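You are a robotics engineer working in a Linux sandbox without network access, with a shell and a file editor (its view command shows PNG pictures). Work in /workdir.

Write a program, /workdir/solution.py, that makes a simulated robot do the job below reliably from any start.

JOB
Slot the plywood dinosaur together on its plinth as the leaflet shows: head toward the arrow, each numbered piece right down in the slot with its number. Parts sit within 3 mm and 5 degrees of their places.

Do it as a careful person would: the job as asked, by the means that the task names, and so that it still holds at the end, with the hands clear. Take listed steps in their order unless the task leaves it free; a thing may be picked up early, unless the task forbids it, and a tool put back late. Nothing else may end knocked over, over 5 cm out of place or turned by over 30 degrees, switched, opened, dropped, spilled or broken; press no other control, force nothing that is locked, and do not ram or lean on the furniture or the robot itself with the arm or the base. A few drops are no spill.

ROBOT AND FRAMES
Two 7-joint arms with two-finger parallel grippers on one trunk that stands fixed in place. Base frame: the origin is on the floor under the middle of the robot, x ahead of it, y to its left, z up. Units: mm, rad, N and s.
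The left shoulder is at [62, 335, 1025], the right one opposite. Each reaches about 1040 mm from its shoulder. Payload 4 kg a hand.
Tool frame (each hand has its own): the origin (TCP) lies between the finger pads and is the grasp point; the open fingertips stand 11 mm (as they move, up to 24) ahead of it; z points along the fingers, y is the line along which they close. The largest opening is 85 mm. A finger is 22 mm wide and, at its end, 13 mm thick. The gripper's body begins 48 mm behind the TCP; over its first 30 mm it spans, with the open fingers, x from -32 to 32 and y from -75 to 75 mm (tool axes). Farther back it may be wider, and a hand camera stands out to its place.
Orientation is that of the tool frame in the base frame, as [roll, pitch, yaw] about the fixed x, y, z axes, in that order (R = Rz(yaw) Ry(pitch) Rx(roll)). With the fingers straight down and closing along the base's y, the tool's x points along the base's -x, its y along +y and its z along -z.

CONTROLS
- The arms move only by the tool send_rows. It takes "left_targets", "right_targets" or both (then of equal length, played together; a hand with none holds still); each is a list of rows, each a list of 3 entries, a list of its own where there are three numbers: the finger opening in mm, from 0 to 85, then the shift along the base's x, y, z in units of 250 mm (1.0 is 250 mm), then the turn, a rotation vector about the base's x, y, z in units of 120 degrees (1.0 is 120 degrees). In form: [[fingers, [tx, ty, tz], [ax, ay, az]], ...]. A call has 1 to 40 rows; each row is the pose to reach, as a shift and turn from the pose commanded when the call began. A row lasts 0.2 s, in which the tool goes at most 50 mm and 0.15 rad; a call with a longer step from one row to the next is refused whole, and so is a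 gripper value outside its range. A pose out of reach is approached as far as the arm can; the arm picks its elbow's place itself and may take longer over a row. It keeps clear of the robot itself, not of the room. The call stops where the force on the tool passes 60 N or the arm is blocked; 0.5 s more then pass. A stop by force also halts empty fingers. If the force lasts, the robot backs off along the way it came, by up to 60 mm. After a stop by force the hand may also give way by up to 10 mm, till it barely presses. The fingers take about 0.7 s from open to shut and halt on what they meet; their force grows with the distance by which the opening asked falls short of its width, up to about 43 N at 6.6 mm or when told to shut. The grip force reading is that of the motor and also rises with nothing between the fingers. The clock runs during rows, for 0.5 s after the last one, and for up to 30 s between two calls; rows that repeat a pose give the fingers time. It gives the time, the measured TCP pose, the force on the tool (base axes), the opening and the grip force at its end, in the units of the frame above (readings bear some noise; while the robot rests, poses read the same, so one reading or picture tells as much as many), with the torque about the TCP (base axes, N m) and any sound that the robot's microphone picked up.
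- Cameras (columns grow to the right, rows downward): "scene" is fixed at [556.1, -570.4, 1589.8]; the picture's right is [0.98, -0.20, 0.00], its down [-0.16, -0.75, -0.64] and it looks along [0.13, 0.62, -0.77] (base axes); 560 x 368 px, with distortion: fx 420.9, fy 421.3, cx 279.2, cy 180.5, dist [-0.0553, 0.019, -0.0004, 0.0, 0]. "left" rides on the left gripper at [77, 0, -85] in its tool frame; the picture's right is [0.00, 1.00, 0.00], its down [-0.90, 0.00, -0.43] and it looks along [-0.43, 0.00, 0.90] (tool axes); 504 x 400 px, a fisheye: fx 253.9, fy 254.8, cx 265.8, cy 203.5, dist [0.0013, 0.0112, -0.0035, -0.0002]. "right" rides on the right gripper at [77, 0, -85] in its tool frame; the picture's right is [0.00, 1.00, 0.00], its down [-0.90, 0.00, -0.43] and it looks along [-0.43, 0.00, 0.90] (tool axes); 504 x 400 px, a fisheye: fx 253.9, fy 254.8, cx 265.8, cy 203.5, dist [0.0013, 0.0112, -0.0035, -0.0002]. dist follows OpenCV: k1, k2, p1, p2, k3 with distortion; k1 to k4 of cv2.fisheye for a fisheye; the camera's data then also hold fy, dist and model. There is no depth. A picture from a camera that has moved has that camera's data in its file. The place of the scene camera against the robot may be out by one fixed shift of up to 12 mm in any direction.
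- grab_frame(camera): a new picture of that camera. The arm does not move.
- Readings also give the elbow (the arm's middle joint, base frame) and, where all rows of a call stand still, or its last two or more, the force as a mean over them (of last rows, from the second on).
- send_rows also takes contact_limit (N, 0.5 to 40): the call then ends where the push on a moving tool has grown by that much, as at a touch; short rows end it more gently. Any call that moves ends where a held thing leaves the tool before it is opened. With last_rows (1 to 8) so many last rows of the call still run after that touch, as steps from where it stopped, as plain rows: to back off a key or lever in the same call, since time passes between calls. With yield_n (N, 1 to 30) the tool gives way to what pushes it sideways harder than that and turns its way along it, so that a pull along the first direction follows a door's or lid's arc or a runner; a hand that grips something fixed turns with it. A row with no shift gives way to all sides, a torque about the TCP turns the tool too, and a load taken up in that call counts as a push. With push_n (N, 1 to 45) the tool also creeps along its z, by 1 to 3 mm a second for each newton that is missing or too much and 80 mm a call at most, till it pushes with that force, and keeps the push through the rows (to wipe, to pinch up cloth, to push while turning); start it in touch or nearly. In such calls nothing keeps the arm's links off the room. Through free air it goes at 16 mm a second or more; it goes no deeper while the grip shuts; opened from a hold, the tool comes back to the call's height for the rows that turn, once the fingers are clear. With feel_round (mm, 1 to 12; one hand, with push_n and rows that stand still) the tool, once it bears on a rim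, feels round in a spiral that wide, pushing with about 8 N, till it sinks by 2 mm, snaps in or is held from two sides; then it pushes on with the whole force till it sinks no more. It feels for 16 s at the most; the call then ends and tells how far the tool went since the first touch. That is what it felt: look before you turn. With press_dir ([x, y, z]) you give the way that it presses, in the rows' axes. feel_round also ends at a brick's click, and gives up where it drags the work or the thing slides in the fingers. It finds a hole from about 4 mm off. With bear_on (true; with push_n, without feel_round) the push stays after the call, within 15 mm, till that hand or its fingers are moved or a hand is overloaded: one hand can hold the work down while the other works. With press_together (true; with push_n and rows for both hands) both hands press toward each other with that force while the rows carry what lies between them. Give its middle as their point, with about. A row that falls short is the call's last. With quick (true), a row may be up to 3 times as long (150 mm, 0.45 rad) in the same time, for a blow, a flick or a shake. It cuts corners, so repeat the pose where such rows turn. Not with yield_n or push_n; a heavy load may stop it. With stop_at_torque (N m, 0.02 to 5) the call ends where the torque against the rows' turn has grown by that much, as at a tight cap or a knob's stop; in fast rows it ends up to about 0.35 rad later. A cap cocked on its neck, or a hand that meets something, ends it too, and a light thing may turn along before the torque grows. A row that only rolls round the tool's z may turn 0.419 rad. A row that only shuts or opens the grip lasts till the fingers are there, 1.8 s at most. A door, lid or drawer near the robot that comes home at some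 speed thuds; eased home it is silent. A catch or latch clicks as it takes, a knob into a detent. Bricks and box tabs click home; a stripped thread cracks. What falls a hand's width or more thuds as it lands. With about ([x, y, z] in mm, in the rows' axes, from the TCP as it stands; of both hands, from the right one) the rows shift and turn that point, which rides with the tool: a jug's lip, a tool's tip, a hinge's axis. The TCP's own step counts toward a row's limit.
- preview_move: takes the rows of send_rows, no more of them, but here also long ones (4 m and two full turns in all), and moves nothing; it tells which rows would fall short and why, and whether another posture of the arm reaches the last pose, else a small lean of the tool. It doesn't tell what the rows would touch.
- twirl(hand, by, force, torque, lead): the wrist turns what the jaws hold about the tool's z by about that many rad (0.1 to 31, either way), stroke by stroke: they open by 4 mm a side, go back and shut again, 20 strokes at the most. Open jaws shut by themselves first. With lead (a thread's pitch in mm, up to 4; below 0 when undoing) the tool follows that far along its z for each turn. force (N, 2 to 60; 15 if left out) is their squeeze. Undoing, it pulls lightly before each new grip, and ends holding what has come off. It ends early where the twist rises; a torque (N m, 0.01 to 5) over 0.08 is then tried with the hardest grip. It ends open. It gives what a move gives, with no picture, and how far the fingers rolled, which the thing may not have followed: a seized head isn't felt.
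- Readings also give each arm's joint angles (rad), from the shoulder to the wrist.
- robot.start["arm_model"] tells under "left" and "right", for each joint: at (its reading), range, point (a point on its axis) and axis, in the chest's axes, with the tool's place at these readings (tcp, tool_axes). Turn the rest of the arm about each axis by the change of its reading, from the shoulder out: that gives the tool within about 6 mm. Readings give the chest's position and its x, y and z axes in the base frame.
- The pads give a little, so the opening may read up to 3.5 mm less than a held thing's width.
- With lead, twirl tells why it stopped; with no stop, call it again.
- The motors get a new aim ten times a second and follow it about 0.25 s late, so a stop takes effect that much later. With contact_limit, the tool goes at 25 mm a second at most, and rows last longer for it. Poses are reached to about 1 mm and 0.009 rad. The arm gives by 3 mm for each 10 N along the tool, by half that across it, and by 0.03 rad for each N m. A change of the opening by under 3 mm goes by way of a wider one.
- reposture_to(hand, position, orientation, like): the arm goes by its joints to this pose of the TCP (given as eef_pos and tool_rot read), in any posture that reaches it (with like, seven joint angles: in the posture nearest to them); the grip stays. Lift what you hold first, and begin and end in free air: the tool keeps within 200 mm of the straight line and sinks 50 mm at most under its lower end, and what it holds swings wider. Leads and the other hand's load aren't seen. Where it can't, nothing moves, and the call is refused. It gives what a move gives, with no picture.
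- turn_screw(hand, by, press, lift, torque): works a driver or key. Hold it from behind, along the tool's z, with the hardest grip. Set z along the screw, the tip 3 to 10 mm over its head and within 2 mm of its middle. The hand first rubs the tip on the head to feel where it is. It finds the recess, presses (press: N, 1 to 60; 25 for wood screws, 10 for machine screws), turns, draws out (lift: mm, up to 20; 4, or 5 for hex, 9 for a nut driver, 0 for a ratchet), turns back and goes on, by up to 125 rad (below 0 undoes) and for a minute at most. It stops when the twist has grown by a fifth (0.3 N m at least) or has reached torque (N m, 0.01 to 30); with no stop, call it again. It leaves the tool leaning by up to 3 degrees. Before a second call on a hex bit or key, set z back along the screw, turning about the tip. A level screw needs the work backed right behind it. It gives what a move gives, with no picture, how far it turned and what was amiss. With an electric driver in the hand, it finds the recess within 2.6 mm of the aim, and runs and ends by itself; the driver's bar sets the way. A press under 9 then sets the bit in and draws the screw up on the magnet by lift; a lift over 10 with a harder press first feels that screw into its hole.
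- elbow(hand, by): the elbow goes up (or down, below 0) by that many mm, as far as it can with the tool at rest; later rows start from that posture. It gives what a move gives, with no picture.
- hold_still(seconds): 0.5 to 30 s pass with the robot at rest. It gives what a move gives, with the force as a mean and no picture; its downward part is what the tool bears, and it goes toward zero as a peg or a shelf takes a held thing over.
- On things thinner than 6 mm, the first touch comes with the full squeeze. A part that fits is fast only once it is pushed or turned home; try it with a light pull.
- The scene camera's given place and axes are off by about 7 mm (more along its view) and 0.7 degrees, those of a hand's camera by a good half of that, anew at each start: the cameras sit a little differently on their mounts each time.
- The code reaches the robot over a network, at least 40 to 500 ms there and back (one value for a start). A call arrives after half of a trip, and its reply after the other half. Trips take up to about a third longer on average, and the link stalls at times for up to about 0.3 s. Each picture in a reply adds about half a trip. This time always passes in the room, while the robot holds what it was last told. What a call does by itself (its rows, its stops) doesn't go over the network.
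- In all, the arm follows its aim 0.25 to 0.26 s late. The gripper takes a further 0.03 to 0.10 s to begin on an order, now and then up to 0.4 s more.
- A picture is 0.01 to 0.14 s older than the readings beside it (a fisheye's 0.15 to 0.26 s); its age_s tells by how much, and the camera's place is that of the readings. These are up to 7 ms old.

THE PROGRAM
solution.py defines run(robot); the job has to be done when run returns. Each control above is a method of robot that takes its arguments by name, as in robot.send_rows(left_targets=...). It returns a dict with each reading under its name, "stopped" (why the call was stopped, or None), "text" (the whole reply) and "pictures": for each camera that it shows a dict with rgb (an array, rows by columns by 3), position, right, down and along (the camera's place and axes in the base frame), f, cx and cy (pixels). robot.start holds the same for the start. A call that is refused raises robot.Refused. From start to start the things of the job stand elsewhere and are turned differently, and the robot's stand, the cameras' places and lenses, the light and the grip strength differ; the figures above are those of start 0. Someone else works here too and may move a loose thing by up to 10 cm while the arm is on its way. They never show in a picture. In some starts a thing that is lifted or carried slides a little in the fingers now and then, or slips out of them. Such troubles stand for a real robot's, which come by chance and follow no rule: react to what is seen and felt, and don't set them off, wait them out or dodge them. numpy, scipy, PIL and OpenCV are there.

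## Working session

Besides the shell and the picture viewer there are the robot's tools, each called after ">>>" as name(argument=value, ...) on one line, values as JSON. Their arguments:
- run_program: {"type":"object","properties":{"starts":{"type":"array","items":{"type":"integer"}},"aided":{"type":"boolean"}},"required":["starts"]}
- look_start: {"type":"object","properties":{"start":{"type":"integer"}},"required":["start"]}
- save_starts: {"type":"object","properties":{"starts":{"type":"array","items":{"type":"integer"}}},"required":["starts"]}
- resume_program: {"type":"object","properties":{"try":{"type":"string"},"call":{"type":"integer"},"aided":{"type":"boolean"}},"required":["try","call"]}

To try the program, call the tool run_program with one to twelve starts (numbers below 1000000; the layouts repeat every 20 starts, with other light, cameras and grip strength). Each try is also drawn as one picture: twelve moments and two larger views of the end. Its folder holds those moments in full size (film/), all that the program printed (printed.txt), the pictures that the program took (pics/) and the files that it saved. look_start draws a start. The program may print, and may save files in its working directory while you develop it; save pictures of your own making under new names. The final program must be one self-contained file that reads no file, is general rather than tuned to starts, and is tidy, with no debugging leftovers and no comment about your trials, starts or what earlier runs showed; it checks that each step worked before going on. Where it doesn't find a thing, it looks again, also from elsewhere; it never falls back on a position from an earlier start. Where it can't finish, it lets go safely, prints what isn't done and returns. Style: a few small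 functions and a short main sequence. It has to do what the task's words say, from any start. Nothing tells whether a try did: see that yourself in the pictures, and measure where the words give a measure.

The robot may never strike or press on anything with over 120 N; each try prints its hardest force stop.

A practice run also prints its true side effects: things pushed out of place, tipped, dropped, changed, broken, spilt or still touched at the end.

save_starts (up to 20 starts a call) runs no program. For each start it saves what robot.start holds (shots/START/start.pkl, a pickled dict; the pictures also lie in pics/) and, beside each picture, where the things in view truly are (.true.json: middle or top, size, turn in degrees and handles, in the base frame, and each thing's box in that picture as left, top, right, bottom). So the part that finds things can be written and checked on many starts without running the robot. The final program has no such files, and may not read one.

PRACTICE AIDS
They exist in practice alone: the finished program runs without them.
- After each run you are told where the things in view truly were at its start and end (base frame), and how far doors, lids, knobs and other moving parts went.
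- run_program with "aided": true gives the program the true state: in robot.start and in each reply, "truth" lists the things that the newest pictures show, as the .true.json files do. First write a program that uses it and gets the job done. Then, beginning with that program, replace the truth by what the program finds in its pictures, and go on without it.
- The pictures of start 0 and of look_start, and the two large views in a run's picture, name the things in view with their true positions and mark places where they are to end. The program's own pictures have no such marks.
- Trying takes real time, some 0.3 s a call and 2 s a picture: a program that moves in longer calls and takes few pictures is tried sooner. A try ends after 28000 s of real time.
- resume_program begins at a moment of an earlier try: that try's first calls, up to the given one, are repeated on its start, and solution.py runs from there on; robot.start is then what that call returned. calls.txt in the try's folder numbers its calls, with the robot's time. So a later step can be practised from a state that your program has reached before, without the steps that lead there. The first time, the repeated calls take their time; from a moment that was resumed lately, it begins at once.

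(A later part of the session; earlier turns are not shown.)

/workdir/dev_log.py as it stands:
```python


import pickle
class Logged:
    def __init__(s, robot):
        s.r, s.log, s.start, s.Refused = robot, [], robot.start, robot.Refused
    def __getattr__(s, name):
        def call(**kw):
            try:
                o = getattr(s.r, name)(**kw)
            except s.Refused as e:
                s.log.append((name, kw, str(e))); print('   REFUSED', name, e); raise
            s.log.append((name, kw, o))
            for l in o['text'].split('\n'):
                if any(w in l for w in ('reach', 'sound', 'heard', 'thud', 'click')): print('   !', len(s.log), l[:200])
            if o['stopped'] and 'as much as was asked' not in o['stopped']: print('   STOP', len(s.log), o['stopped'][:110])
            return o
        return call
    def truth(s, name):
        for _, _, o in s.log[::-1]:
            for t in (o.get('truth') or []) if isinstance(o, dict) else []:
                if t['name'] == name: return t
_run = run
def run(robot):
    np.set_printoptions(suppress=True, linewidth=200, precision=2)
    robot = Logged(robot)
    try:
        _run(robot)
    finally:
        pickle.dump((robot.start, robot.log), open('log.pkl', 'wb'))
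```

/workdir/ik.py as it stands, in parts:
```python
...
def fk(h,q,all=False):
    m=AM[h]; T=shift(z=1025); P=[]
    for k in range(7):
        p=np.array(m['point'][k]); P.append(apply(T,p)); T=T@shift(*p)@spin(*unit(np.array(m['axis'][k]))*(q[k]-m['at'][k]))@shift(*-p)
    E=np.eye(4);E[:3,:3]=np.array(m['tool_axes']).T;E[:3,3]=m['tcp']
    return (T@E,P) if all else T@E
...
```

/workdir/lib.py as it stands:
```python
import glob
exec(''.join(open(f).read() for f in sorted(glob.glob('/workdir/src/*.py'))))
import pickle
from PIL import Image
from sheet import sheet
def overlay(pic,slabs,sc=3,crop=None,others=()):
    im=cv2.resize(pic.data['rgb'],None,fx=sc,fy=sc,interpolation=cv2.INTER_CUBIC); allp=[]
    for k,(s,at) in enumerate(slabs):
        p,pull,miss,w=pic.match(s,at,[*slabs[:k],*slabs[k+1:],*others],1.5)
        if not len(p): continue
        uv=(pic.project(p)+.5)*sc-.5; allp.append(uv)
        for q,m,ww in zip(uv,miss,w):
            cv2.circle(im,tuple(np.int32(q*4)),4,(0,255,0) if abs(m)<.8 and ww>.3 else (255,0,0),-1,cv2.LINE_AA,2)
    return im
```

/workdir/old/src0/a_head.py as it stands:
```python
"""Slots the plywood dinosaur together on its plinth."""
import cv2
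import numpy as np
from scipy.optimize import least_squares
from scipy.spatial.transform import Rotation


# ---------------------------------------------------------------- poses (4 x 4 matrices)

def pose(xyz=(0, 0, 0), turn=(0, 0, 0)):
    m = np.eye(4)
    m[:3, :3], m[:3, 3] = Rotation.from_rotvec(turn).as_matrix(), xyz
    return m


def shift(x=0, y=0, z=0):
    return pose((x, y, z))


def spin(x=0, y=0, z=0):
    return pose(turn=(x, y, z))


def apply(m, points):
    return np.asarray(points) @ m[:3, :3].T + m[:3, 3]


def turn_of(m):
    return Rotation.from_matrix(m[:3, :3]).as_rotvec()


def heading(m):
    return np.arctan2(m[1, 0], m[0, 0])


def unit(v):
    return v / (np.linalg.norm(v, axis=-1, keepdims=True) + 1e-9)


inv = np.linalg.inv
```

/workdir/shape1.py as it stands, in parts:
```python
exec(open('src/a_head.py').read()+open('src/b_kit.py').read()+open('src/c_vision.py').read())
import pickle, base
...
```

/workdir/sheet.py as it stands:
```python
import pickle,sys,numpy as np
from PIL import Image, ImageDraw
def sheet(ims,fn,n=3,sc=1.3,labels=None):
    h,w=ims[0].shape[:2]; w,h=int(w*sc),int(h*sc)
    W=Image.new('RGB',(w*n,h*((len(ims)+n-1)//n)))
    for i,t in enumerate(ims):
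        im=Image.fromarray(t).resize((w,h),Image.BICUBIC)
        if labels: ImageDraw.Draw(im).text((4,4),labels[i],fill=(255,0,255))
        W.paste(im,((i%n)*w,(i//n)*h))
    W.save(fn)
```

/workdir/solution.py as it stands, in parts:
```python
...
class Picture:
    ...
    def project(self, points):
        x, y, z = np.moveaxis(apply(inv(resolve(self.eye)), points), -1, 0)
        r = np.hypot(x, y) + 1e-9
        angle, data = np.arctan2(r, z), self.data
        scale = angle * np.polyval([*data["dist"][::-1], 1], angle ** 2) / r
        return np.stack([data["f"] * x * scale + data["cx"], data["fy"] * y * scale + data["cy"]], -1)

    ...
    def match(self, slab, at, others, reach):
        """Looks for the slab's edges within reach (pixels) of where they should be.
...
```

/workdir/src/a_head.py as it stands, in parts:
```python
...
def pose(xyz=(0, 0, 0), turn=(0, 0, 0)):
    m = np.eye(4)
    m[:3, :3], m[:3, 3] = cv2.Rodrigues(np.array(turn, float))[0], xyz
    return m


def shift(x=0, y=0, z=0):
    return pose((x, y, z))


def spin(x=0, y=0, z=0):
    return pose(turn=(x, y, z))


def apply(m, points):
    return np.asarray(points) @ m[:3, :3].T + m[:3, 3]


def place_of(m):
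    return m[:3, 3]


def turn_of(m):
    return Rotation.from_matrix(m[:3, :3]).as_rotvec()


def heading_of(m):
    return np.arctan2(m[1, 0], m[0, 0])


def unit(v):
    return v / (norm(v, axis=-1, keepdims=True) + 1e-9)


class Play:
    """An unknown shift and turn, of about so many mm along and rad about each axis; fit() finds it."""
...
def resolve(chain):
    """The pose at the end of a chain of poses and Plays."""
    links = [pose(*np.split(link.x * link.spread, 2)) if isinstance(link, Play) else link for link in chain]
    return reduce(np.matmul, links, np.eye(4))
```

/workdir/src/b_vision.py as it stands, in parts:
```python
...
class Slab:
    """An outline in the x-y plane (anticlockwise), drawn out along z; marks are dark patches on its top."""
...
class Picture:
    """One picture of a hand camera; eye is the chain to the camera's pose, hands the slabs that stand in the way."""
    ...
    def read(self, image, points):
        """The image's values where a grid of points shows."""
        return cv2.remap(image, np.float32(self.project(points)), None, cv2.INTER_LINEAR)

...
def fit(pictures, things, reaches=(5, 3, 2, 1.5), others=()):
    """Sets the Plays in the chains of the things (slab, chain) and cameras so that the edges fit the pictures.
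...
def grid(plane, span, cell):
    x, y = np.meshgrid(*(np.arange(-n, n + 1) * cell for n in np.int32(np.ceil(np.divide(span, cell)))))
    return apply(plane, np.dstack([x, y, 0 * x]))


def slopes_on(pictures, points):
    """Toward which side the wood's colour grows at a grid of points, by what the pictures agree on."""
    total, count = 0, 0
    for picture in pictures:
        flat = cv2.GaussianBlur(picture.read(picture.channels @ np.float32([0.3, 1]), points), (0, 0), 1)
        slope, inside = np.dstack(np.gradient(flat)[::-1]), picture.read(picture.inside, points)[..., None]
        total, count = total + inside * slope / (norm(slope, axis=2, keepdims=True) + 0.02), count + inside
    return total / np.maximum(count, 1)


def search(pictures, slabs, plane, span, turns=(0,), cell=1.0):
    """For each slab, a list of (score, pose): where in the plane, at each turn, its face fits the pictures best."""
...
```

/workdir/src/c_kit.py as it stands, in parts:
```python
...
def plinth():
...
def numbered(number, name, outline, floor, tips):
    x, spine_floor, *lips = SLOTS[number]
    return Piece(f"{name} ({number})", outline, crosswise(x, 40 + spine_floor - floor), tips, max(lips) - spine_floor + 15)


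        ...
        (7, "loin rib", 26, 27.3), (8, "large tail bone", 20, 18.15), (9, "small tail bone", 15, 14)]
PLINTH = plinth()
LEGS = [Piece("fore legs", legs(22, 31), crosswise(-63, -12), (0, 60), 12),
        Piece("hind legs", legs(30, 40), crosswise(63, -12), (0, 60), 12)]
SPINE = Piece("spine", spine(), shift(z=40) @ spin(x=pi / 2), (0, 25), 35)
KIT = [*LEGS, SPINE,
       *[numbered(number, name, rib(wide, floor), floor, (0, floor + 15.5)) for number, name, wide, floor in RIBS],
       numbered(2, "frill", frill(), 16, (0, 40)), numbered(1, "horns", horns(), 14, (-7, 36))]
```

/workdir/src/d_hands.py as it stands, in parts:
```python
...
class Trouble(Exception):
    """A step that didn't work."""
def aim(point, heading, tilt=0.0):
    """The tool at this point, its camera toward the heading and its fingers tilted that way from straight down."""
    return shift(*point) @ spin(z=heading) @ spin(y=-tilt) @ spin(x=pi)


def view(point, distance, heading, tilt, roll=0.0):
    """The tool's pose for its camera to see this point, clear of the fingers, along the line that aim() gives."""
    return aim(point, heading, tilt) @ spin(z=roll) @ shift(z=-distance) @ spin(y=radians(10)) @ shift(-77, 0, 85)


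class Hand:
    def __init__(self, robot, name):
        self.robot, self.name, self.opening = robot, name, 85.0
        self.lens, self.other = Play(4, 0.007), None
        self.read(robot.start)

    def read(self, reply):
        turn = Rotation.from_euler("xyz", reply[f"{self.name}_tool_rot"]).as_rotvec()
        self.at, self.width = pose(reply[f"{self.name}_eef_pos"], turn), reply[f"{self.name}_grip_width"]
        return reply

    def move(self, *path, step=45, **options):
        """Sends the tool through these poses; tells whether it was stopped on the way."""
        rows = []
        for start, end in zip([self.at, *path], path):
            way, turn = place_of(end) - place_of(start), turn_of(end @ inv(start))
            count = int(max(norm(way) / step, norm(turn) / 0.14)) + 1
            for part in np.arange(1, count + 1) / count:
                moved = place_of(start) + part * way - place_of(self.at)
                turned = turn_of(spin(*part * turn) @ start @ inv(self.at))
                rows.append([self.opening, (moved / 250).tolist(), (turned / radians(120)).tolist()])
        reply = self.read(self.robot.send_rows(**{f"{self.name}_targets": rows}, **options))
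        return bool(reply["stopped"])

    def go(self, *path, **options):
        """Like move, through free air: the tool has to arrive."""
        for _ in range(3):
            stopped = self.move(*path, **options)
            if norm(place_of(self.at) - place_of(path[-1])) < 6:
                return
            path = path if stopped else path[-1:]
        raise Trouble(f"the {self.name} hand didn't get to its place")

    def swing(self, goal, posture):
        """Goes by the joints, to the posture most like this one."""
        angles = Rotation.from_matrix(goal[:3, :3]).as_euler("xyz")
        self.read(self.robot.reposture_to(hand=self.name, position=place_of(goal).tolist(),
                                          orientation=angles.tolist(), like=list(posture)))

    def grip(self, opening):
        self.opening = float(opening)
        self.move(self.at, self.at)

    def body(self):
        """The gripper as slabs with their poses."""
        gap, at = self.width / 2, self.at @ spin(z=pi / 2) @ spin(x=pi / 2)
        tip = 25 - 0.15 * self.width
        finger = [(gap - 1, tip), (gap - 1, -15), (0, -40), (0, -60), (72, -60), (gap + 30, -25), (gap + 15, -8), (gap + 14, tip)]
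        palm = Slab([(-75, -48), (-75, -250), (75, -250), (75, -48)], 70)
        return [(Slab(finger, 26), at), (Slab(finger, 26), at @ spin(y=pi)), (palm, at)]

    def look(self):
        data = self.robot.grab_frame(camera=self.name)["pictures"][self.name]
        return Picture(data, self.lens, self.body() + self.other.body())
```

View /workdir/v/a.png

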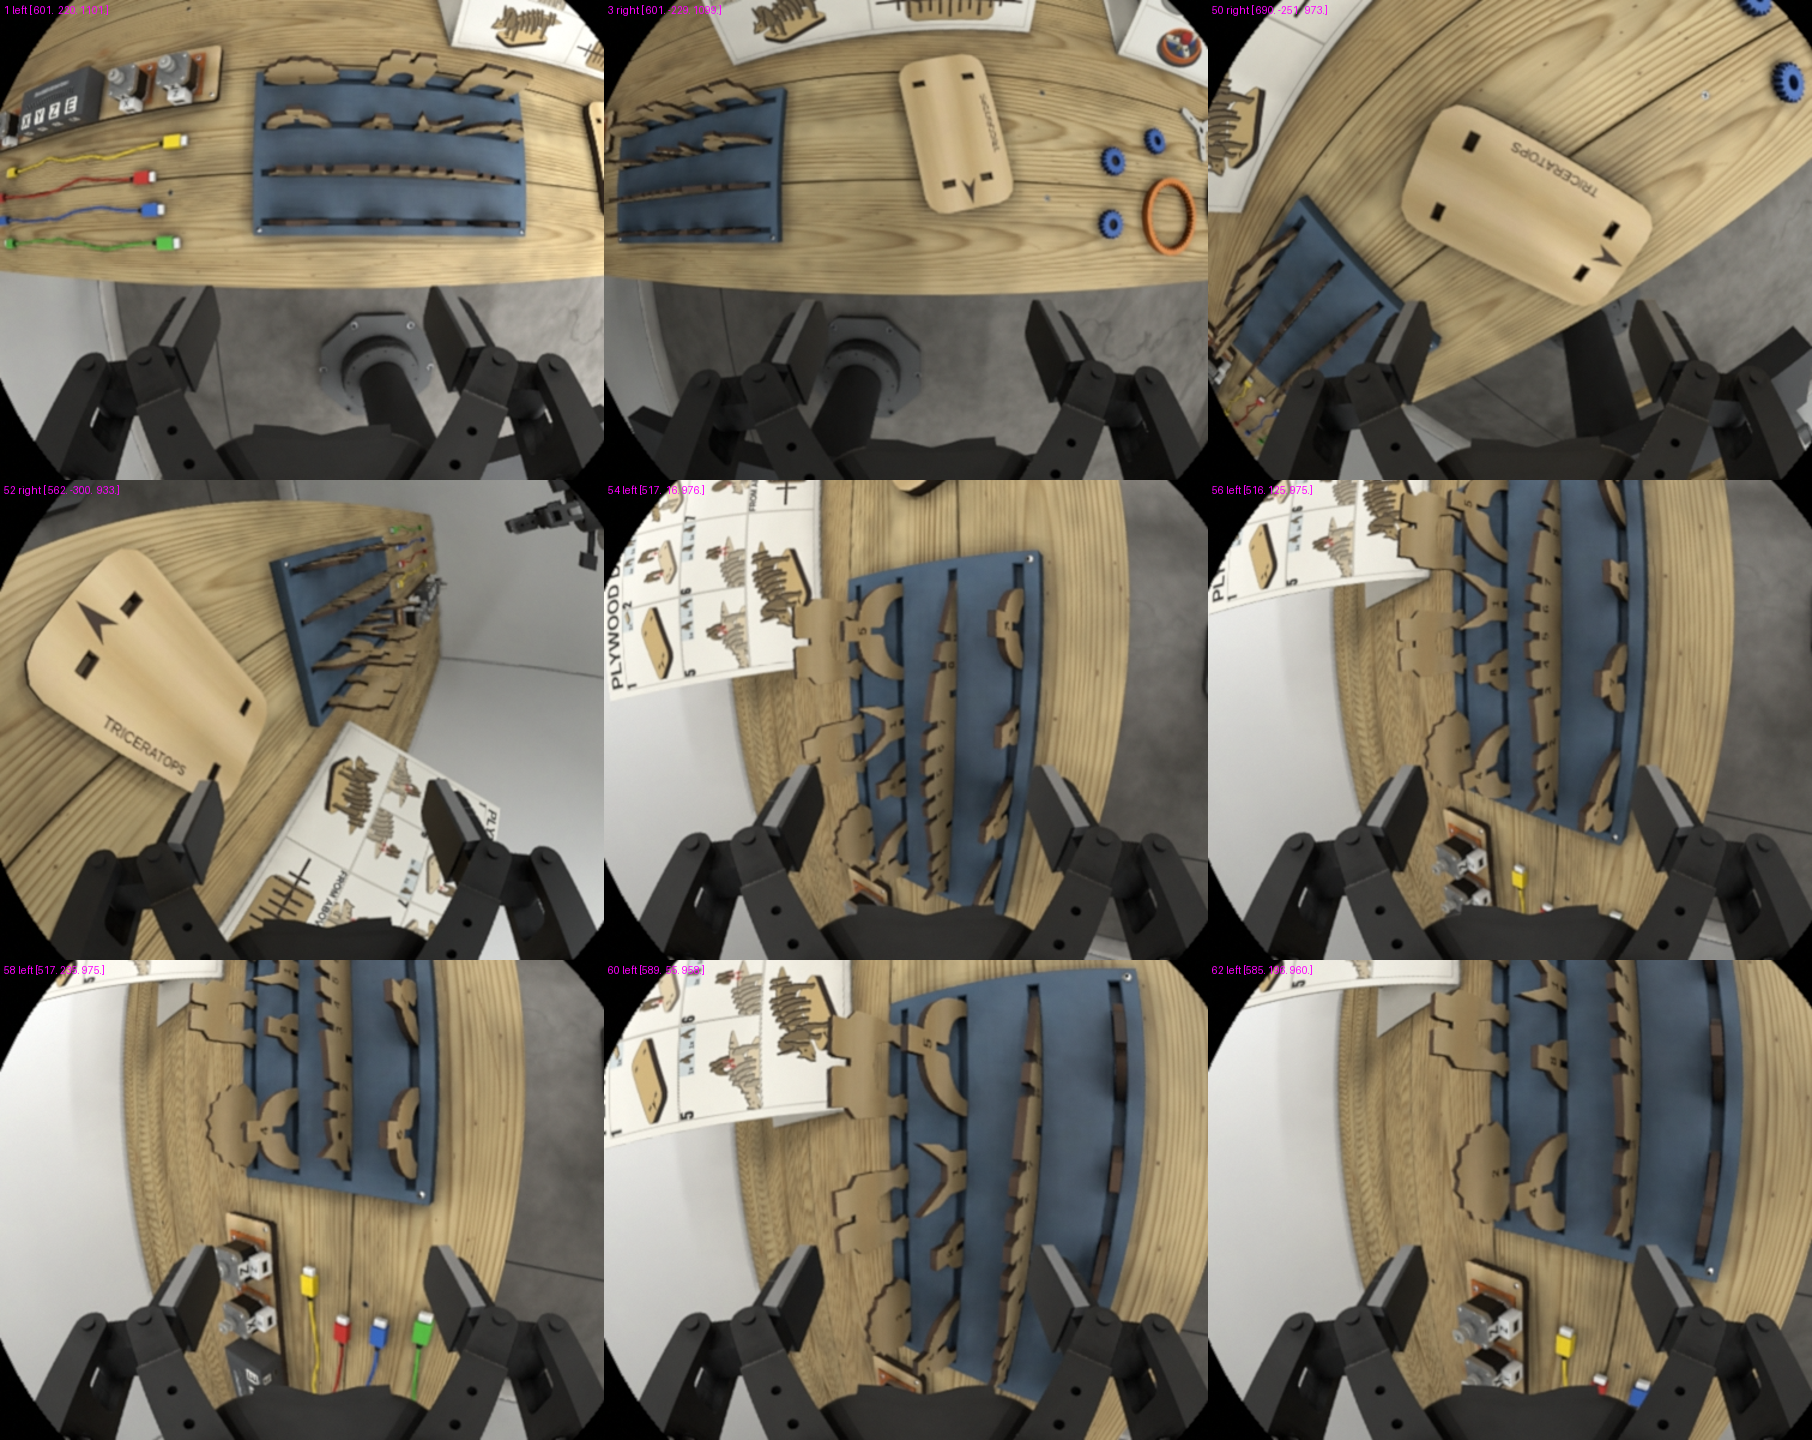

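```bash
cd /workdir; python - <<'E'
from lib import *
np.set_printoptions(suppress=True,linewidth=200,precision=3)
for s in range(0,20,3):
    S=pickle.load(open(f'shots/{s}/start.pkl','rb'))
    for h in('left','right'):
        at=pose(S[h+'_eef_pos'],Rotation.from_euler('xyz',S[h+'_tool_rot']).as_rotvec()); p=Picture(S['pictures'][h],np.eye(4),[]); m=inv(at)@resolve(p.eye)
        print(s,h,place_of(m).round(1),turn_of(m),p.data['f'],p.data['cx'],p.data['cy'],p.data['dist'],p.data['rgb'].shape)
E
python - <<'E'
s=open('/workdir/src/b_vision.py').read()
s=s.replace("np.float32([0.3, 1])","np.float32([1, 0.7])").replace("Toward which side the wood's colour grows","Toward which side the red of the wood grows")
a=s.index("def slopes_on")
s=s[:a]+'''def search(picture, slab, plane, span, turns=(0,), cell=1.0):
    """Where in the plane, within span of its origin, the slab's face fits the picture: (score, pose) for each turn."""
    radius = int(norm(slab.outline, axis=1).max() / cell + 2)
    points = grid(plane @ shift(z=slab.thick / 2), np.add(span, radius * cell), cell)
    red = cv2.GaussianBlur(picture.read(picture.channels @ np.float32([1, 0.7]), points), (0, 0), 1)
    slopes = np.dstack(np.gradient(red)[::-1]) * picture.read(picture.inside, points)[..., None]
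    slopes /= norm(slopes, axis=2, keepdims=True) + 0.02
    middle, found = (np.array(red.shape[::-1]) - 1) / 2 - radius, []
    for turn in turns:
        edge, normals = (apply(spin(z=turn), np.vstack(both))[:, :2] for both in zip(slab.rim, slab.marks))
        template = np.zeros((2 * radius + 1, 2 * radius + 1, 2), np.float32)
        np.add.at(template, tuple(np.int32(np.rint(edge / cell) + radius).T[::-1]), -normals / len(edge))
        _, score, _, where = cv2.minMaxLoc(cv2.matchTemplate(slopes, template, cv2.TM_CCORR))
        found.append((score, plane @ shift(*(where - middle) * cell) @ spin(z=turn)))
    return found


def best(scored, count):
    return sorted(scored, key=lambda entry: -entry[0])[:count]


'''
open('/workdir/src/b_vision.py','w').write(s)
E
cat > t1.py <<'E'
from lib import *
import time
np.set_printoptions(suppress=True,linewidth=200,precision=2)
S,L=pickle.load(open('runs/008_start17/log.pkl','rb'))
lens=pose((-0.08,3.35,1.23),(-.002,-.006,.003))
pics=[Picture(L[i][2]['pictures']['left'],lens,[]) for i in (54,56,58,60,62)]
t=time.time()
board=[(Slab([(-100,-175),(100,-175),(100,175),(-100,175)],14),shift(671,125,747))]
for p in KIT:
  r=[]
  for k,(pic,y) in enumerate(zip(pics,(-110,0,110,-70,70))):
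    for gx in ((587,643) if k<3 else (699,755)):
      plane=shift(gx,125+y,746)@spin(z=-pi/2)@spin(x=pi/2)
      r+=[(a,b,pic) for a,b in search(pic,p.slab,plane,(75,5))]
  out=[]
  for a,b,pic in best(r,4):
    b=b.copy(); b[2,3]=746; ch=[b,Play((2,.7,2),(.01,.003,.003))]; sh=fit([pic],[(p.slab,ch)],others=board)[0]
    out.append((round(a,2),round(float(sh),2),place_of(resolve(ch)).round(1).tolist()))
  print(p.name,out)
print(time.time()-t)
E
python t1.py
```

```text
0 left [ 76.7  -0.1 -85. ] [-0.348 -0.348  1.542] 253.9 265.8 203.5 [ 0.001  0.011 -0.004 -0.   ] (400, 504, 3)
0 right [ 76.8   0.9 -84.6] [-0.348 -0.349  1.543] 253.9 265.8 203.5 [ 0.001  0.011 -0.004 -0.   ] (400, 504, 3)
3 left [ 77.2   0.1 -85. ] [-0.348 -0.35   1.543] 253.9 265.8 203.5 [ 0.001  0.011 -0.004 -0.   ] (400, 504, 3)
3 right [ 77.3   0.1 -84.8] [-0.348 -0.348  1.542] 253.9 265.8 203.5 [ 0.001  0.011 -0.004 -0.   ] (400, 504, 3)
6 left [ 76.8   0.3 -85.2] [-0.347 -0.35   1.544] 253.9 265.8 203.5 [ 0.001  0.011 -0.004 -0.   ] (400, 504, 3)
6 right [ 76.6   0.8 -84.6] [-0.348 -0.347  1.543] 253.9 265.8 203.5 [ 0.001  0.011 -0.004 -0.   ] (400, 504, 3)
9 left [ 77.   -0.3 -85.3] [-0.35  -0.349  1.542] 253.9 265.8 203.5 [ 0.001  0.011 -0.004 -0.   ] (400, 504, 3)
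9 right [ 76.8  -0.7 -84.6] [-0.351 -0.348  1.542] 253.9 265.8 203.5 [ 0.001  0.011 -0.004 -0.   ] (400, 504, 3)
12 left [ 76.5   0.2 -85.6] [-0.35  -0.347  1.544] 253.9 265.8 203.5 [ 0.001  0.011 -0.004 -0.   ] (400, 504, 3)
12 right [ 77.3   0.5 -84.5] [-0.351 -0.348  1.544] 253.9 265.8 203.5 [ 0.001  0.011 -0.004 -0.   ] (400, 504, 3)
15 left [ 76.6  -0.2 -85.3] [-0.347 -0.349  1.543] 253.9 265.8 203.5 [ 0.001  0.011 -0.004 -0.   ] (400, 504, 3)
15 right [ 76.3   0.1 -84.6] [-0.347 -0.348  1.544] 253.9 265.8 203.5 [ 0.001  0.011 -0.004 -0.   ] (400, 504, 3)
18 left [ 76.9  -0.1 -85.3] [-0.348 -0.35   1.541] 253.9 265.8 203.5 [ 0.001  0.011 -0.004 -0.   ] (400, 504, 3)
18 right [ 76.6  -0.2 -84.5] [-0.349 -0.349  1.542] 253.9 265.8 203.5 [ 0.001  0.011 -0.004 -0.   ] (400, 504, 3)
fore legs [(0.61, 0.62, [754.4, 126.5, 746.1]), (0.56, 0.51, [754.7, 127.1, 745.9]), (0.25, 0.13, [645.8, 70.8, 746.5]), (0.23, 0.25, [698.9, 125.2, 746.1])]
hind legs [(0.42, 0.59, [754.0, 15.2, 745.8]), (0.25, 0.17, [588.2, 51.4, 746.0]), (0.21, 0.09, [589.4, 193.7, 746.0]), (0.19, 0.26, [754.3, 134.6, 745.9])]
spine [(0.53, 0.86, [642.8, 124.3, 746.1]), (0.23, 0.14, [643.5, 82.5, 746.1]), (0.18, 0.08, [640.3, 276.0, 745.7]), (0.09, 0.1, [697.3, 9.4, 745.6])]
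shoulder rib (3) [(0.81, 0.86, [586.7, 7.5, 746.3]), (0.72, 0.47, [589.5, 246.2, 746.4]), (0.6, 0.52, [584.9, 152.9, 745.9]), (0.28, 0.11, [700.1, 166.8, 746.2])]
chest rib (4) [(0.76, 0.8, [698.6, 244.9, 746.2]), (0.61, 0.5, [584.7, 245.8, 745.8]), (0.4, 0.37, [702.4, 7.5, 746.8]), (0.28, 0.13, [585.3, 56.8, 745.8])]
belly rib (5) [(0.8, 0.9, [697.8, 9.6, 746.1]), (0.38, 0.4, [694.8, 243.2, 745.4]), (0.3, 0.18, [585.0, -7.4, 746.0]), (0.27, 0.13, [643.4, 82.0, 746.1])]
flank rib (6) [(0.83, 0.85, [586.6, 246.0, 746.4]), (0.69, 0.47, [702.2, 246.4, 746.7]), (0.59, 0.55, [584.7, 7.9, 745.8]), (0.36, 0.27, [701.8, 18.9, 746.2])]
loin rib (7) [(0.76, 0.84, [586.8, 153.6, 746.1]), (0.72, 0.49, [588.8, 7.0, 746.3]), (0.36, 0.24, [701.4, 28.0, 746.2]), (0.27, 0.22, [698.9, 232.0, 746.0])]
large tail bone (8) [(0.61, 0.74, [698.7, 154.7, 746.1]), (0.42, 0.47, [585.8, 80.6, 746.0]), (0.42, 0.43, [585.2, 82.1, 746.0]), (0.29, 0.24, [588.1, 261.4, 746.0])]
small tail bone (9) [(0.72, 0.64, [587.0, 81.1, 746.1]), (0.68, 0.32, [701.4, 154.0, 746.3]), (0.67, 0.71, [587.2, 81.8, 746.1]), (0.37, 0.32, [647.2, 156.6, 746.3])]
frill (2) [(0.57, 0.77, [754.8, 240.7, 746.1]), (0.37, 0.11, [641.5, 186.1, 745.9]), (0.35, 0.07, [640.5, 189.4, 745.8]), (0.31, 0.29, [696.3, 10.2, 745.9])]
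horns (1) [(0.74, 0.87, [698.3, 94.3, 746.3]), (0.26, 0.18, [645.0, 251.0, 746.1]), (0.24, 0.12, [645.0, 188.2, 746.2]), (0.2, 0.16, [585.5, 177.9, 745.9])]
4.901086807250977
```

```bash
cd /workdir; python - <<'E'
from lib import *
np.set_printoptions(suppress=True,linewidth=200,precision=4)
S,L=pickle.load(open('runs/008_start17/log.pkl','rb'))
last=S
for n,kw,o in [('grab_frame',dict(camera=h),S) for h in('left','right')]+L:
    if n=='grab_frame':
        h=kw['camera']; at=pose(last[h+'_eef_pos'],Rotation.from_euler('xyz',last[h+'_tool_rot']).as_rotvec()); p=Picture(o['pictures'][h],np.eye(4),[]); m=inv(at)@resolve(p.eye)
        print(h,place_of(m).round(1),turn_of(m),p.data['age_s'])
    else: last=o
E
```

```text
left [ 76.6   0.3 -85.5] [-0.3488 -0.3489  1.5437] 0.223
right [ 76.5   0.6 -84.5] [-0.3483 -0.3486  1.5425] 0.243
left [ 77.4  -0.2 -85. ] [-0.3495 -0.3492  1.5427] 0.236
right [ 77.   -0.7 -84.5] [-0.3486 -0.3482  1.5408] 0.223
right [ 76.4  -0.4 -84.7] [-0.3484 -0.3484  1.5416] 0.247
right [ 76.9  -0.4 -84.4] [-0.3499 -0.3494  1.5429] 0.236
right [ 77.   -1.  -85.1] [-0.3493 -0.3494  1.5428] 0.249
right [ 77.   -1.  -84.5] [-0.3489 -0.3482  1.5434] 0.246
right [ 76.3  -0.3 -84.7] [-0.35   -0.3503  1.5427] 0.226
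right [ 76.7  -0.8 -85. ] [-0.3481 -0.3486  1.5436] 0.24
right [ 76.8   0.5 -84.2] [-0.3485 -0.3484  1.542 ] 0.235
left [ 77.   -0.8 -85. ] [-0.3493 -0.3486  1.5418] 0.233
left [ 77.3  -0.6 -85.2] [-0.3484 -0.3485  1.5418] 0.232
left [ 76.8  -0.9 -85. ] [-0.3492 -0.3487  1.5419] 0.235
left [ 76.8   0.5 -84.9] [-0.3476 -0.3487  1.5446] 0.243
left [ 77.1  -0.5 -84.7] [-0.3496 -0.3475  1.5426] 0.248
```

```bash
cd /workdir; python - <<'E'
from ik import *
np.set_printoptions(suppress=True,linewidth=200,precision=2)
mount=pose((77,0,-85),(-0.3489,-0.3487,1.5425))
print(mount)
for run in ('008_start17',):
  S,L=pickle.load(open(f'runs/{run}/log.pkl','rb'))
  cmd={}
  for i,(n,kw,o) in enumerate(L):
    if n=='grab_frame':
        h=kw['camera']; at=pose(last[h+'_eef_pos'],Rotation.from_euler('xyz',last[h+'_tool_rot']).as_rotvec())
        t=resolve(Picture(o['pictures'][h],np.eye(4),[]).eye)@inv(mount); f=fk(h,last[h+'_joint angles'])
        if cmd.get(h) is not None: print(i,h,'cam-cmd',place_of(t)-place_of(cmd[h]),1000*turn_of(inv(cmd[h])@t),'read-cmd',place_of(at)-place_of(cmd[h]),1000*turn_of(inv(cmd[h])@at),'fk-read',place_of(f)-place_of(at))
        continue
    last=o
    if n=='reposture_to': cmd[kw['hand']]=pose(kw['position'],Rotation.from_euler('xyz',kw['orientation']).as_rotvec())
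    for h in('left','right'):
      if h+'_targets' in kw and cmd.get(h) is not None:
        r=kw[h+'_targets'][-1]; p=place_of(cmd[h])+250*np.array(r[1]); cmd[h]=spin(*np.array(r[2])*radians(120))@cmd[h]; cmd[h][:3,3]=p
        if o['stopped'] or 'push_n' in kw: cmd[h]=None
E
```

```text
[[  0.    -0.9   -0.43  77.  ]
 [  1.    -0.     0.     0.  ]
 [ -0.    -0.43   0.9  -85.  ]
 [  0.     0.     0.     1.  ]]
1 left cam-cmd [0.12 0.24 0.51] [ 2.41 -2.75  3.11] read-cmd [-0.2  0.   0.3] [ 2.57 -2.06  2.82] fk-read [-0.23 -0.12 -0.57]
3 right cam-cmd [ 0.52  0.41 -0.81] [ 0.69 -4.66 -4.56] read-cmd [ 0.3 -0.2 -0.3] [ 0.43 -5.07 -2.82] fk-read [-0.12 -0.14 -0.1 ]
52 right cam-cmd [ 0.21  0.77 -0.16] [-3.86 -1.33  2.78] read-cmd [-0.22 -0.14 -0.16] [-4.07 -1.72  3.35] fk-read [-0.05  0.42  0.37]
54 left cam-cmd [0.48 0.6  0.46] [-2.25  4.16  1.51] read-cmd [-0.09  0.53  0.03] [-2.12  4.38  2.24] fk-read [0.21 0.79 0.04]
56 left cam-cmd [0.11 0.   0.18] [2.52 2.03 1.06] read-cmd [-0.19  0.33 -0.37] [2.17 1.61 1.78] fk-read [-0.45 -0.12  0.02]
58 left cam-cmd [0.35 0.01 0.31] [-3.61 -2.19  1.34] read-cmd [-0.39 -0.17 -0.17] [-3.54 -1.99  1.91] fk-read [ 0.55 -0.31  0.24]
60 left cam-cmd [ 1.21 -0.16 -0.23] [-0.72  1.    3.03] read-cmd [ 1.35 -0.24  0.15] [-1.09  0.09  0.92] fk-read [-0.43  0.56 -0.74]
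62 left cam-cmd [-1.    0.01  1.58] [2.91 3.65 1.3 ] read-cmd [-1.51  0.19  1.57] [4.08 3.33 1.53] fk-read [ 0.61 -1.27  0.5 ]
```

```bash
cd /workdir; python - <<'E'
from lib import *
np.set_printoptions(suppress=True,linewidth=200,precision=2)
mount=pose((77,0,-85),(-0.3489,-0.3487,1.5425))
L=pickle.load(open('runs/005_start17/log.pkl','rb'))
print([(t,h) for t,h,_,_ in L])
for mode in('given','reading'):
  for hand in ('right','left'):
    lens=Play(4,.007); pics=[]
    for t,h,o,r in L:
        if not t.startswith('pl') or h!=hand: continue
        p=Picture(o['pictures'][h],lens,[])
        if mode=='reading': p.eye[0]=pose(r[h+'_eef_pos'],Rotation.from_euler('xyz',r[h+'_tool_rot']).as_rotvec())@mount
        pics.append(p)
    if not pics: continue
    ch=[shift(704,-268,758)@spin(z=radians(12)),Play((5,5,2),(.002,.002,.03)),shift(z=-9)]
    sh=fit(pics,[(PLINTH,ch)],(10,8,5,3,2,1.5))
    print(mode,hand,sh,place_of(resolve(ch)),lens.x*lens.spread*[1,1,1,1000,1000,1000])
    for p in pics:
        c2=[resolve(ch[:2]),Play((3,3,3),(0,0,.03)),shift(z=-9)]; p.eye[1]=resolve([lens]); s=fit([p],[(PLINTH,c2)]); print('   ',s,place_of(resolve(c2))-place_of(resolve(ch)))
E
```

```text
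[('pl0', 'right'), ('pl1', 'right'), ('pl2', 'right'), ('pl3', 'right'), ('pl4', 'right'), ('pl5', 'right'), ('pl6', 'right'), ('pl7', 'right'), ('pl8', 'right'), ('after', 'right')]
given right [0.6] [ 704.07 -266.95  748.56] [-1.91 -2.04 -1.48  1.54  3.37  4.64]
    [0.52] [-0.02 -0.13  0.43]
    [0.68] [-0.04  0.08 -0.05]
    [0.69] [0.02 0.02 0.09]
    [0.54] [-0.13 -0.06  0.01]
    [0.54] [0.08 0.01 0.18]
    [0.48] [-0.07 -0.2  -0.19]
    [0.63] [ 0.05  0.09 -0.01]
    [0.68] [-0.03 -0.01 -0.1 ]
    [0.53] [ 0.02 -0.01 -0.01]
reading right [0.6] [ 703.9  -267.37  749.  ] [-1.82 -1.39 -1.43  4.44  2.4   3.73]
    [0.53] [ 0.16 -0.07  0.34]
    [0.68] [-0.    0.05  0.03]
    [0.7] [ 0.07  0.03 -0.05]
    [0.54] [-0.01  0.14  0.04]
    [0.54] [-0.07 -0.04  0.06]
    [0.48] [ 0.01 -0.2  -0.17]
    [0.63] [-0.09 -0.07  0.16]
    [0.68] [-0.08  0.08 -0.23]
    [0.53] [-0.11  0.04 -0.09]
```

```bash
cd /workdir; python - <<'E'
s=open('src/d_hands.py').read()
a=s.index('class Hand:'); b=s.index('    def body')
s=s[:a]+'''class Hand:
    """An arm with its gripper and camera; at is where the tool reads, told where it is taken to be commanded."""

    def __init__(self, robot, name):
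        self.robot, self.name, self.opening = robot, name, 85.0
        self.lens, self.other = Play(4, 0.007), None
        self.read(robot.start)

    def read(self, reply):
        turn = Rotation.from_euler("xyz", reply[f"{self.name}_tool_rot"]).as_rotvec()
        self.at = self.told = pose(reply[f"{self.name}_eef_pos"], turn)
        self.width = reply[f"{self.name}_grip_width"]

    def move(self, *path, step=45, **options):
        """Sends the tool through these poses; tells whether it was stopped on the way."""
        rows = []
        for start, end in zip([self.told, *path], path):
            count = int(max(distance(start, end) / step, norm(turn_of(end @ inv(start))) / 0.14)) + 1
            for part in range(1, count + 1):
                at = between(start, end, part / count)
                rows.append([self.opening, ((place_of(at) - place_of(self.told)) / 250).tolist(),
                             (turn_of(at @ inv(self.told)) / radians(120)).tolist()])
        reply = self.robot.send_rows(**{f"{self.name}_targets": rows + rows[-1:]}, **options)
        self.read(reply)
        if not reply["stopped"] and distance(self.at, path[-1]) < 3:
            self.told = between(path[-1], self.at, 0.3)
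        return bool(reply["stopped"])

    def go(self, *path, **options):
        """Like move, through free air: the tool has to arrive."""
        for _ in range(3):
            stopped = self.move(*path, **options)
            if distance(self.at, path[-1]) < 3:
                return
            path = path if stopped else path[-1:]
        raise Trouble(f"the {self.name} hand didn't get to its place")

    def swing(self, goal, posture):
        """Goes by the joints, to the posture most like this one."""
        angles = Rotation.from_matrix(goal[:3, :3]).as_euler("xyz")
        self.read(self.robot.reposture_to(hand=self.name, position=place_of(goal).tolist(),
                                          orientation=angles.tolist(), like=list(posture)))

    def grip(self, opening):
        self.opening = float(opening)
        self.move(self.told)

'''+s[b:]
s=s.replace("def view(point, distance, heading","def view(point, away, heading").replace("shift(z=-distance)","shift(z=-away)")
open('src/d_hands.py','w').write(s)
s=open('src/a_head.py').read()
s=s.replace('''def unit(v):''','''def distance(a, b):
    return norm(place_of(a) - place_of(b))


def between(a, b, part):
    at = spin(*part * turn_of(b @ inv(a))) @ a
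    at[:3, 3] = place_of(a) + part * (place_of(b) - place_of(a))
    return at


def unit(v):''')
open('src/a_head.py','w').write(s)
s=open('src/c_kit.py').read()
s=s.replace("max(lips) - spine_floor + 15","max(lips) - spine_floor + 18")
s=s.replace('PLINTH = plinth()\n','PLINTH = plinth()\nRACK = Slab([(-100, -175), (100, -175), (100, 175), (-100, 175)], 14)\n')
open('src/c_kit.py','w').write(s)
E
cat > src/e_setup.py <<'E'
# ---------------------------------------------------------------- getting ready

TABLE = 740
UPRIGHT = (0, 0.7, 0, 1.5, 0, 0.9, 0)
SIDELONG = (0, 1, 0.45, 1.4, 1.7, -1.5, 0.7)


def overview(hand, y):
    hand.swing(aim((560, y, TABLE + 250), 0, radians(20)), UPRIGHT)
    return hand.look()


def rack_in(picture):
    """The pose of the blue rack's top, if the picture shows all of it."""
    points = grid(shift(*place_of(resolve(picture.eye))[:2], TABLE + RACK.thick), (300, 450), 2)
    blue = np.uint8(picture.read(picture.channels[..., 1], points) < -0.15)
    blue = cv2.morphologyEx(cv2.morphologyEx(blue, cv2.MORPH_OPEN, np.ones((3, 3))), cv2.MORPH_CLOSE, np.ones((15, 15)))
    for contour in cv2.findContours(blue, cv2.RETR_EXTERNAL, cv2.CHAIN_APPROX_SIMPLE)[0]:
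        middle, size, angle = cv2.minAreaRect(np.float32(points[contour[:, 0, 1], contour[:, 0, 0], :2]))
        if np.allclose(sorted(size), 2 * RACK.high[:2], atol=20):
            return shift(*middle, TABLE + RACK.thick) @ spin(z=radians((angle + 45) % 90 - 45))


def find_rack(hand):
    for y in (200, 100, 300, 400):
        rack = rack_in(overview(hand, y))
        if rack is not None:
            return rack
    raise Trouble("the rack isn't in sight")


def find_plinth(hand, near):
    """The model's pose, from a look down on the table round this y."""
    for y in (near, near - 120, near + 80):
        picture, found = overview(hand, y), []
        plane = shift(660, y, TABLE + PLINTH.thick / 2)
        for _, at in best(search(picture, PLINTH, plane, (200, 240), radians(np.arange(0, 360, 3)), 2), 5):
            chain = [at, Play((4, 4, 0), (0, 0, 0.05))]
            found.append((fit([picture], [(PLINTH, chain)])[0], resolve(chain) @ shift(z=PLINTH.thick / 2)))
        share, model = best(found, 1)[0]
        print("plinth", share, place_of(model), np.degrees(heading_of(model)))  # DEV
        if share > 0.3:
            return model
    raise Trouble("the plinth isn't in sight")


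def upright_over(model, point):
    """The tool straight down over this point of the model, its fingers in line with the plinth."""
    return aim(apply(model, point), heading_of(model) % pi - pi / 2)


def drag_plinth(hand, model, goal):
    """Slides the plinth to this place with the open fingertips pressed on it; gives its new pose."""
    top, way = upright_over(model, (0, 0, 11)), shift(*(goal - place_of(model))[:2])
    hand.opening = 85.0
    hand.go(shift(z=110) @ top, shift(z=8) @ top)
    hand.move(shift(z=-6) @ top, step=3, contact_limit=5)
    hand.move(hand.told, hand.told, push_n=15)
    hand.move(way @ hand.told, step=20, push_n=15)
    hand.go(way @ shift(z=90) @ top)
    return way @ model


def turn_plinth(hand, model, angle):
    """Turns the plinth by about this angle, pushing one end of a long side round the other end."""
    def swung(end, part):
        return model @ shift(x=-70 * end) @ spin(z=angle * part) @ shift(x=70 * end) @ inv(model)

    end = min((1, -1), key=lambda end: apply(swung(end, 1), place_of(model)) @ [0.3, 1, 0])
    side = -end * np.sign(angle)
    touch, clear = (upright_over(model, (60 * end, side * y, 14)) for y in (63, 80))
    hand.opening = 0.0
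    hand.go(shift(z=90) @ clear, shift(z=20) @ clear)
    if not hand.move(clear, step=5, contact_limit=6):
        hand.move(touch, *[swung(end, part) @ touch for part in np.linspace(0.1, 1, 10)], step=12)
        hand.go(swung(end, 1) @ clear)
    hand.go(shift(z=100) @ hand.told)


def bring_plinth(hand, rack):
    """Brings the plinth beside the rack, where both hands reach every slot; gives the model's pose."""
    goal = rack @ shift(-51, -286, PLINTH.thick - RACK.thick) @ spin(z=radians(228))
    clearing = apply(rack, (-45, -320, 0))
    for _ in range(12):
        model = find_plinth(hand, clearing[1])
        angle = turn_of(goal @ inv(model))[2]
        if abs(angle) > radians(5):
            if norm(place_of(model) - clearing) > 30:
                model = drag_plinth(hand, model, clearing)
            turn_plinth(hand, model, np.clip(angle, -1.1, 1.1))
        elif distance(model, goal) > 10:
            drag_plinth(hand, model, place_of(goal))
        else:
            return model
    raise Trouble("the plinth wouldn't come to the working place")


def calibrate(hand, model, heading):
    """Finds how the hand's camera sits on its mount, from four looks at the plinth; gives the model's pose."""
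    pictures = []
    for turn, roll in [(0, 90), (-45, 0), (45, 0), (0, -90)]:
        hand.swing(view(place_of(model), 230, heading + radians(turn), radians(30), radians(roll)), UPRIGHT)
        pictures.append(hand.look())
    chain = [model, Play((6, 6, 2), (0, 0, 0.03)), shift(z=-PLINTH.thick / 2)]
    share = fit(pictures, [(PLINTH, chain)], (12, 8, 5, 3, 2, 1.5))[0]
    print("calibrate", share, place_of(resolve(chain[:2])), hand.lens.x * hand.lens.spread * [1, 1, 1, 1000, 1000, 1000])  # DEV
    if share < 0.3:
        raise Trouble("the plinth isn't where it was seen")
    hand.lens = resolve([hand.lens])
    return resolve(chain[:2])


E
cat > src/f_job.py <<'E'
# ---------------------------------------------------------------- the pieces in the rack

SHOULDERS = {"left": (62, 335, 1025), "right": (62, -335, 1025)}


def standing(picture, piece, at, rack, lean=0.01):
    """How well a piece that stands in the rack about here fits the picture, and its pose."""
    foot = at.copy()
    foot[2, 3] = place_of(rack)[2] - 8
    chain = [foot, Play((3, 0.7, 1.5), (lean, 0.005, 0.005))]
    share = fit([picture], [(piece.slab, chain)], others=[(RACK, rack @ shift(z=-RACK.thick / 2))])[0]
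    return share, resolve(chain)


def rack_view(hand, point, rack, away):
    hand.opening = 26.0
    hand.go(view(point, away, heading_of(rack), radians(40), pi / 2))
    return hand.look()


def survey(hand, rack, pieces):
    """Finds the pieces in the rack's grooves by their shapes; gives their poses."""
    hand.swing(view(apply(rack, (-56, 0, 20)), 260, heading_of(rack), radians(40), pi / 2), UPRIGHT)
    guesses = {piece: [] for piece in pieces}
    for x, y in [(-56, 110), (-56, 0), (-56, -110), (56, -110), (56, 0), (56, 110)]:
        picture = rack_view(hand, apply(rack, (x, y, 25)), rack, 220)
        for piece in pieces:
            for groove in (x - 28, x + 28):
                plane = rack @ shift(groove, y, -8) @ spin(z=-pi / 2) @ spin(x=pi / 2)
                guesses[piece] += [(*search(picture, piece.slab, plane, (70, 6))[0], picture)]
    fits = [(*standing(picture, piece, at, rack), piece) for piece in pieces for _, at, picture in best(guesses[piece], 4)]
    found = {}
    for share, at, piece in best(fits, len(fits)):
        if share > 0.35 and piece not in found and all(distance(at, taken) > 25 for taken in found.values()):
            found[piece] = at
            print("  survey", piece.name, round(share, 2), place_of(at))  # DEV
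    return found


def grip_on(piece, tilt):
    """The tool's pose in the piece's frame; the spine is held from its tail's side."""
    side = spin(y=pi) if piece is SPINE else np.eye(4)
    return shift(*piece.tips) @ side @ spin(z=tilt) @ spin(x=pi / 2) @ shift(z=-24)


def reachable_grip(hand, piece, places):
    """The least tilted grip with which the wrist stays in reach at all these poses of the piece."""
    for tilt in radians(np.arange(20, 51, 5)):
        grip = grip_on(piece, tilt)
        if all(norm(apply(at @ grip, (0, 0, -310)) - SHOULDERS[hand.name]) < 712 for at in places):
            break
    return grip


def raised(at, height):
    return shift(z=height - place_of(at)[2]) @ at


def pick(hand, piece, at, grip, height):
    """Takes the piece from the rack and lifts its lower edge to this height."""
    hand.opening = 26.0
    above = at @ shift(y=piece.slab.high[1] - piece.tips[1] + 15) @ grip
    hand.go(raised(above, max(place_of(above)[2], TABLE + 140)), above)
    if hand.move(at @ grip, step=8, contact_limit=8):
        raise Trouble(f"something is in the way of the {piece.name}")
    hand.grip(0)
    print("  picked", piece.name, hand.width, place_of(hand.at) - place_of(at @ grip))  # DEV
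    if not 4 < hand.width < 8:
        raise Trouble(f"the fingers missed the {piece.name}")
    hand.go(shift(z=15) @ at @ grip, step=8)
    hand.go(raised(at, height) @ grip)


# ---------------------------------------------------------------- the model

def watch(hand, model, point):
    """Sets the idle hand so that its camera sees this point of the model."""
    if hand.name == "right":
        return view(apply(model, point), 180, heading_of(model) - radians(160), radians(60), -pi / 2)
    return view(apply(model, point), 230, heading_of(model) + pi / 2, radians(55), pi / 2)


def sight(holder, model, built, piece, loose):
    """Fits the model and one more piece to both hands' pictures.

    Gives the model's pose, the piece's seat as its supports really stand, the piece's pose and how well both fit.
    """
    pictures = [holder.look(), holder.other.look()]
    pictures[0].eye.append(Play(0.6, 0.001))
    pictures[1].eye.append(Play(1.5, 0.003))
    base = [model, Play((4, 4, 0.5), (0.001, 0.001, 0.02))]
    chains = {part: [*base, part.seat, Play((0.4, 0.3, 0.7), (0.015, 0.004, 0.008))] for part in built}
    things = [(PLINTH, [*base, shift(z=-PLINTH.thick / 2)]), *[(part.slab, chains[part]) for part in built], (piece.slab, loose)]
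    shares = fit(pictures, things, (8, 5, 3, 2, 1.5))
    model = resolve(base)
    supports = [] if piece in LEGS else LEGS if piece is SPINE else [SPINE]
    seats = [resolve(chains[part]) @ inv(part.seat) @ piece.seat for part in supports] or [model @ piece.seat]
    seat = between(seats[0], seats[-1], 0.5)
    DEV(pictures, things, shares)  # DEV
    return model, seat, resolve(loose), shares


def insert(hand, piece, grip, model, built):
    """Lowers the held piece into its slot; gives the model's pose."""
    for attempt in range(4):
        hand.go(model @ piece.seat @ shift(y=piece.drop + 20) @ grip)
        in_hand = [hand.at @ inv(grip) @ shift(*piece.tips), Play((2, 5, 0.2), (0.004, 0.004, 0.04)), inv(shift(*piece.tips))]
        model, seat, held, shares = sight(hand, model, built, piece, in_hand)
        grip = inv(held) @ hand.at
        print("  sight", shares, "slide", in_hand[1].x * in_hand[1].spread * [1, 1, 1, 57, 57, 57], "model", place_of(model), "seat", place_of(inv(model @ piece.seat) @ seat))  # DEV
        hand.go(seat @ shift(y=piece.drop + 3) @ grip)
        print("  above", place_of(inv(seat) @ hand.at @ inv(grip)))  # DEV
        stopped = hand.move(seat @ shift(y=-3) @ grip, step=4, contact_limit=8)
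        short = place_of(inv(seat) @ hand.at @ inv(grip))
        print("  down", stopped, short, hand.robot.log[-1][2][hand.name + "_ft_force"])  # DEV
        if short[1] < 2.5:
            break
    hand.grip(9.5)
    hand.go(shift(z=piece.slab.high[1] - piece.tips[1] + 25) @ hand.told, step=12)
    loose = [seat, Play((1, 3, 1), (0.02, 0.01, 0.02))]
    model, seat, at, shares = sight(hand, model, built, piece, loose)
    print("  check", shares, place_of(inv(seat) @ at), np.degrees(turn_of(inv(seat) @ at)))  # DEV
    return model


def run(robot):
    left, right = Hand(robot, "left"), Hand(robot, "right")
    left.other, right.other = right, left
    right.swing(aim((500, -300, TABLE + 280), 0), UPRIGHT)
    rack = find_rack(left)
    model = bring_plinth(right, rack)
    calibrate(right, model, radians(30))
    right.swing(aim((500, -400, TABLE + 280), 0), UPRIGHT)
    model = calibrate(left, model, radians(-42))
    rack = find_rack(left)
    print("rack", place_of(rack), heading_of(rack))
    spots, built = survey(left, rack, KIT), []
    for piece in KIT:
        print(piece.name)
        hand = right if piece is SPINE else left
        at = spots.pop(piece)
        left.swing(view(apply(at, (0, 30, 0)), 260, heading_of(rack), radians(40), pi / 2), UPRIGHT)
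        share, at = standing(rack_view(left, apply(at, (0, 30, 0)), rack, 220), piece, at, rack, 0.05)
        print("  stands", share, place_of(at))
        tops = [place_of(there)[2] + part.slab.high[1] for part, there in [*spots.items(), *[(part, model @ part.seat) for part in built]]]
        height = max(tops) + 15
        grip = reachable_grip(hand, piece, [raised(at, height), raised(model @ piece.seat, height)])
        target = place_of(piece.seat) + [0, 0, piece.drop + 25]
        if piece is SPINE:
            left.swing(aim((520, 400, TABLE + 280), -pi / 2), UPRIGHT)
            right.swing(raised(at, height + 40) @ grip, UPRIGHT)
        elif built == [] or built[-1] is SPINE:
            right.swing(shift(z=60) @ watch(right, model, target), SIDELONG)
        if piece is not SPINE:
            right.go(watch(right, model, target))
        pick(hand, piece, at, grip, height)
        hand.go(raised(model @ piece.seat, height) @ grip)
        if piece is SPINE:
            left.swing(watch(left, model, target), UPRIGHT)
        model = insert(hand, piece, grip, model, built)
        built.append(piece)
        hand.go(raised(hand.told, TABLE + 200))
        if piece is SPINE:
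            right.go(shift(-60, -120) @ right.told)
    left.swing(aim((500, 300, TABLE + 280), 0), UPRIGHT)
E
cat >> dev_log.py <<'E'
NDEV=[0]
def DEV(pictures, things, shares):
    ims=[]
    slabs=[(s,resolve(c)) for s,c in things]
    for pic in pictures:
        im=cv2.resize(pic.data['rgb'],None,fx=2,fy=2,interpolation=cv2.INTER_CUBIC)
        for k,(s,at) in enumerate(slabs):
            p,pull,miss,w=pic.match(s,at,[*slabs[:k],*slabs[k+1:]],1.5)
            if not len(p): continue
            for q,m,ww in zip((pic.project(p)+.5)*2-.5,miss,w):
                cv2.circle(im,tuple(np.int32(q*4)),3,(0,255,0) if abs(m)<.8 and ww>.3 else (255,0,0),-1,cv2.LINE_AA,2)
        ims.append(im)
    cv2.imwrite(f'fit{NDEV[0]:02d}.jpg',np.hstack(ims)[...,::-1],[cv2.IMWRITE_JPEG_QUALITY,92]); NDEV[0]+=1
E
cat src/*.py dev_log.py > solution.py; python -c "exec(open('solution.py').read())"
```

```text
(no output)
```

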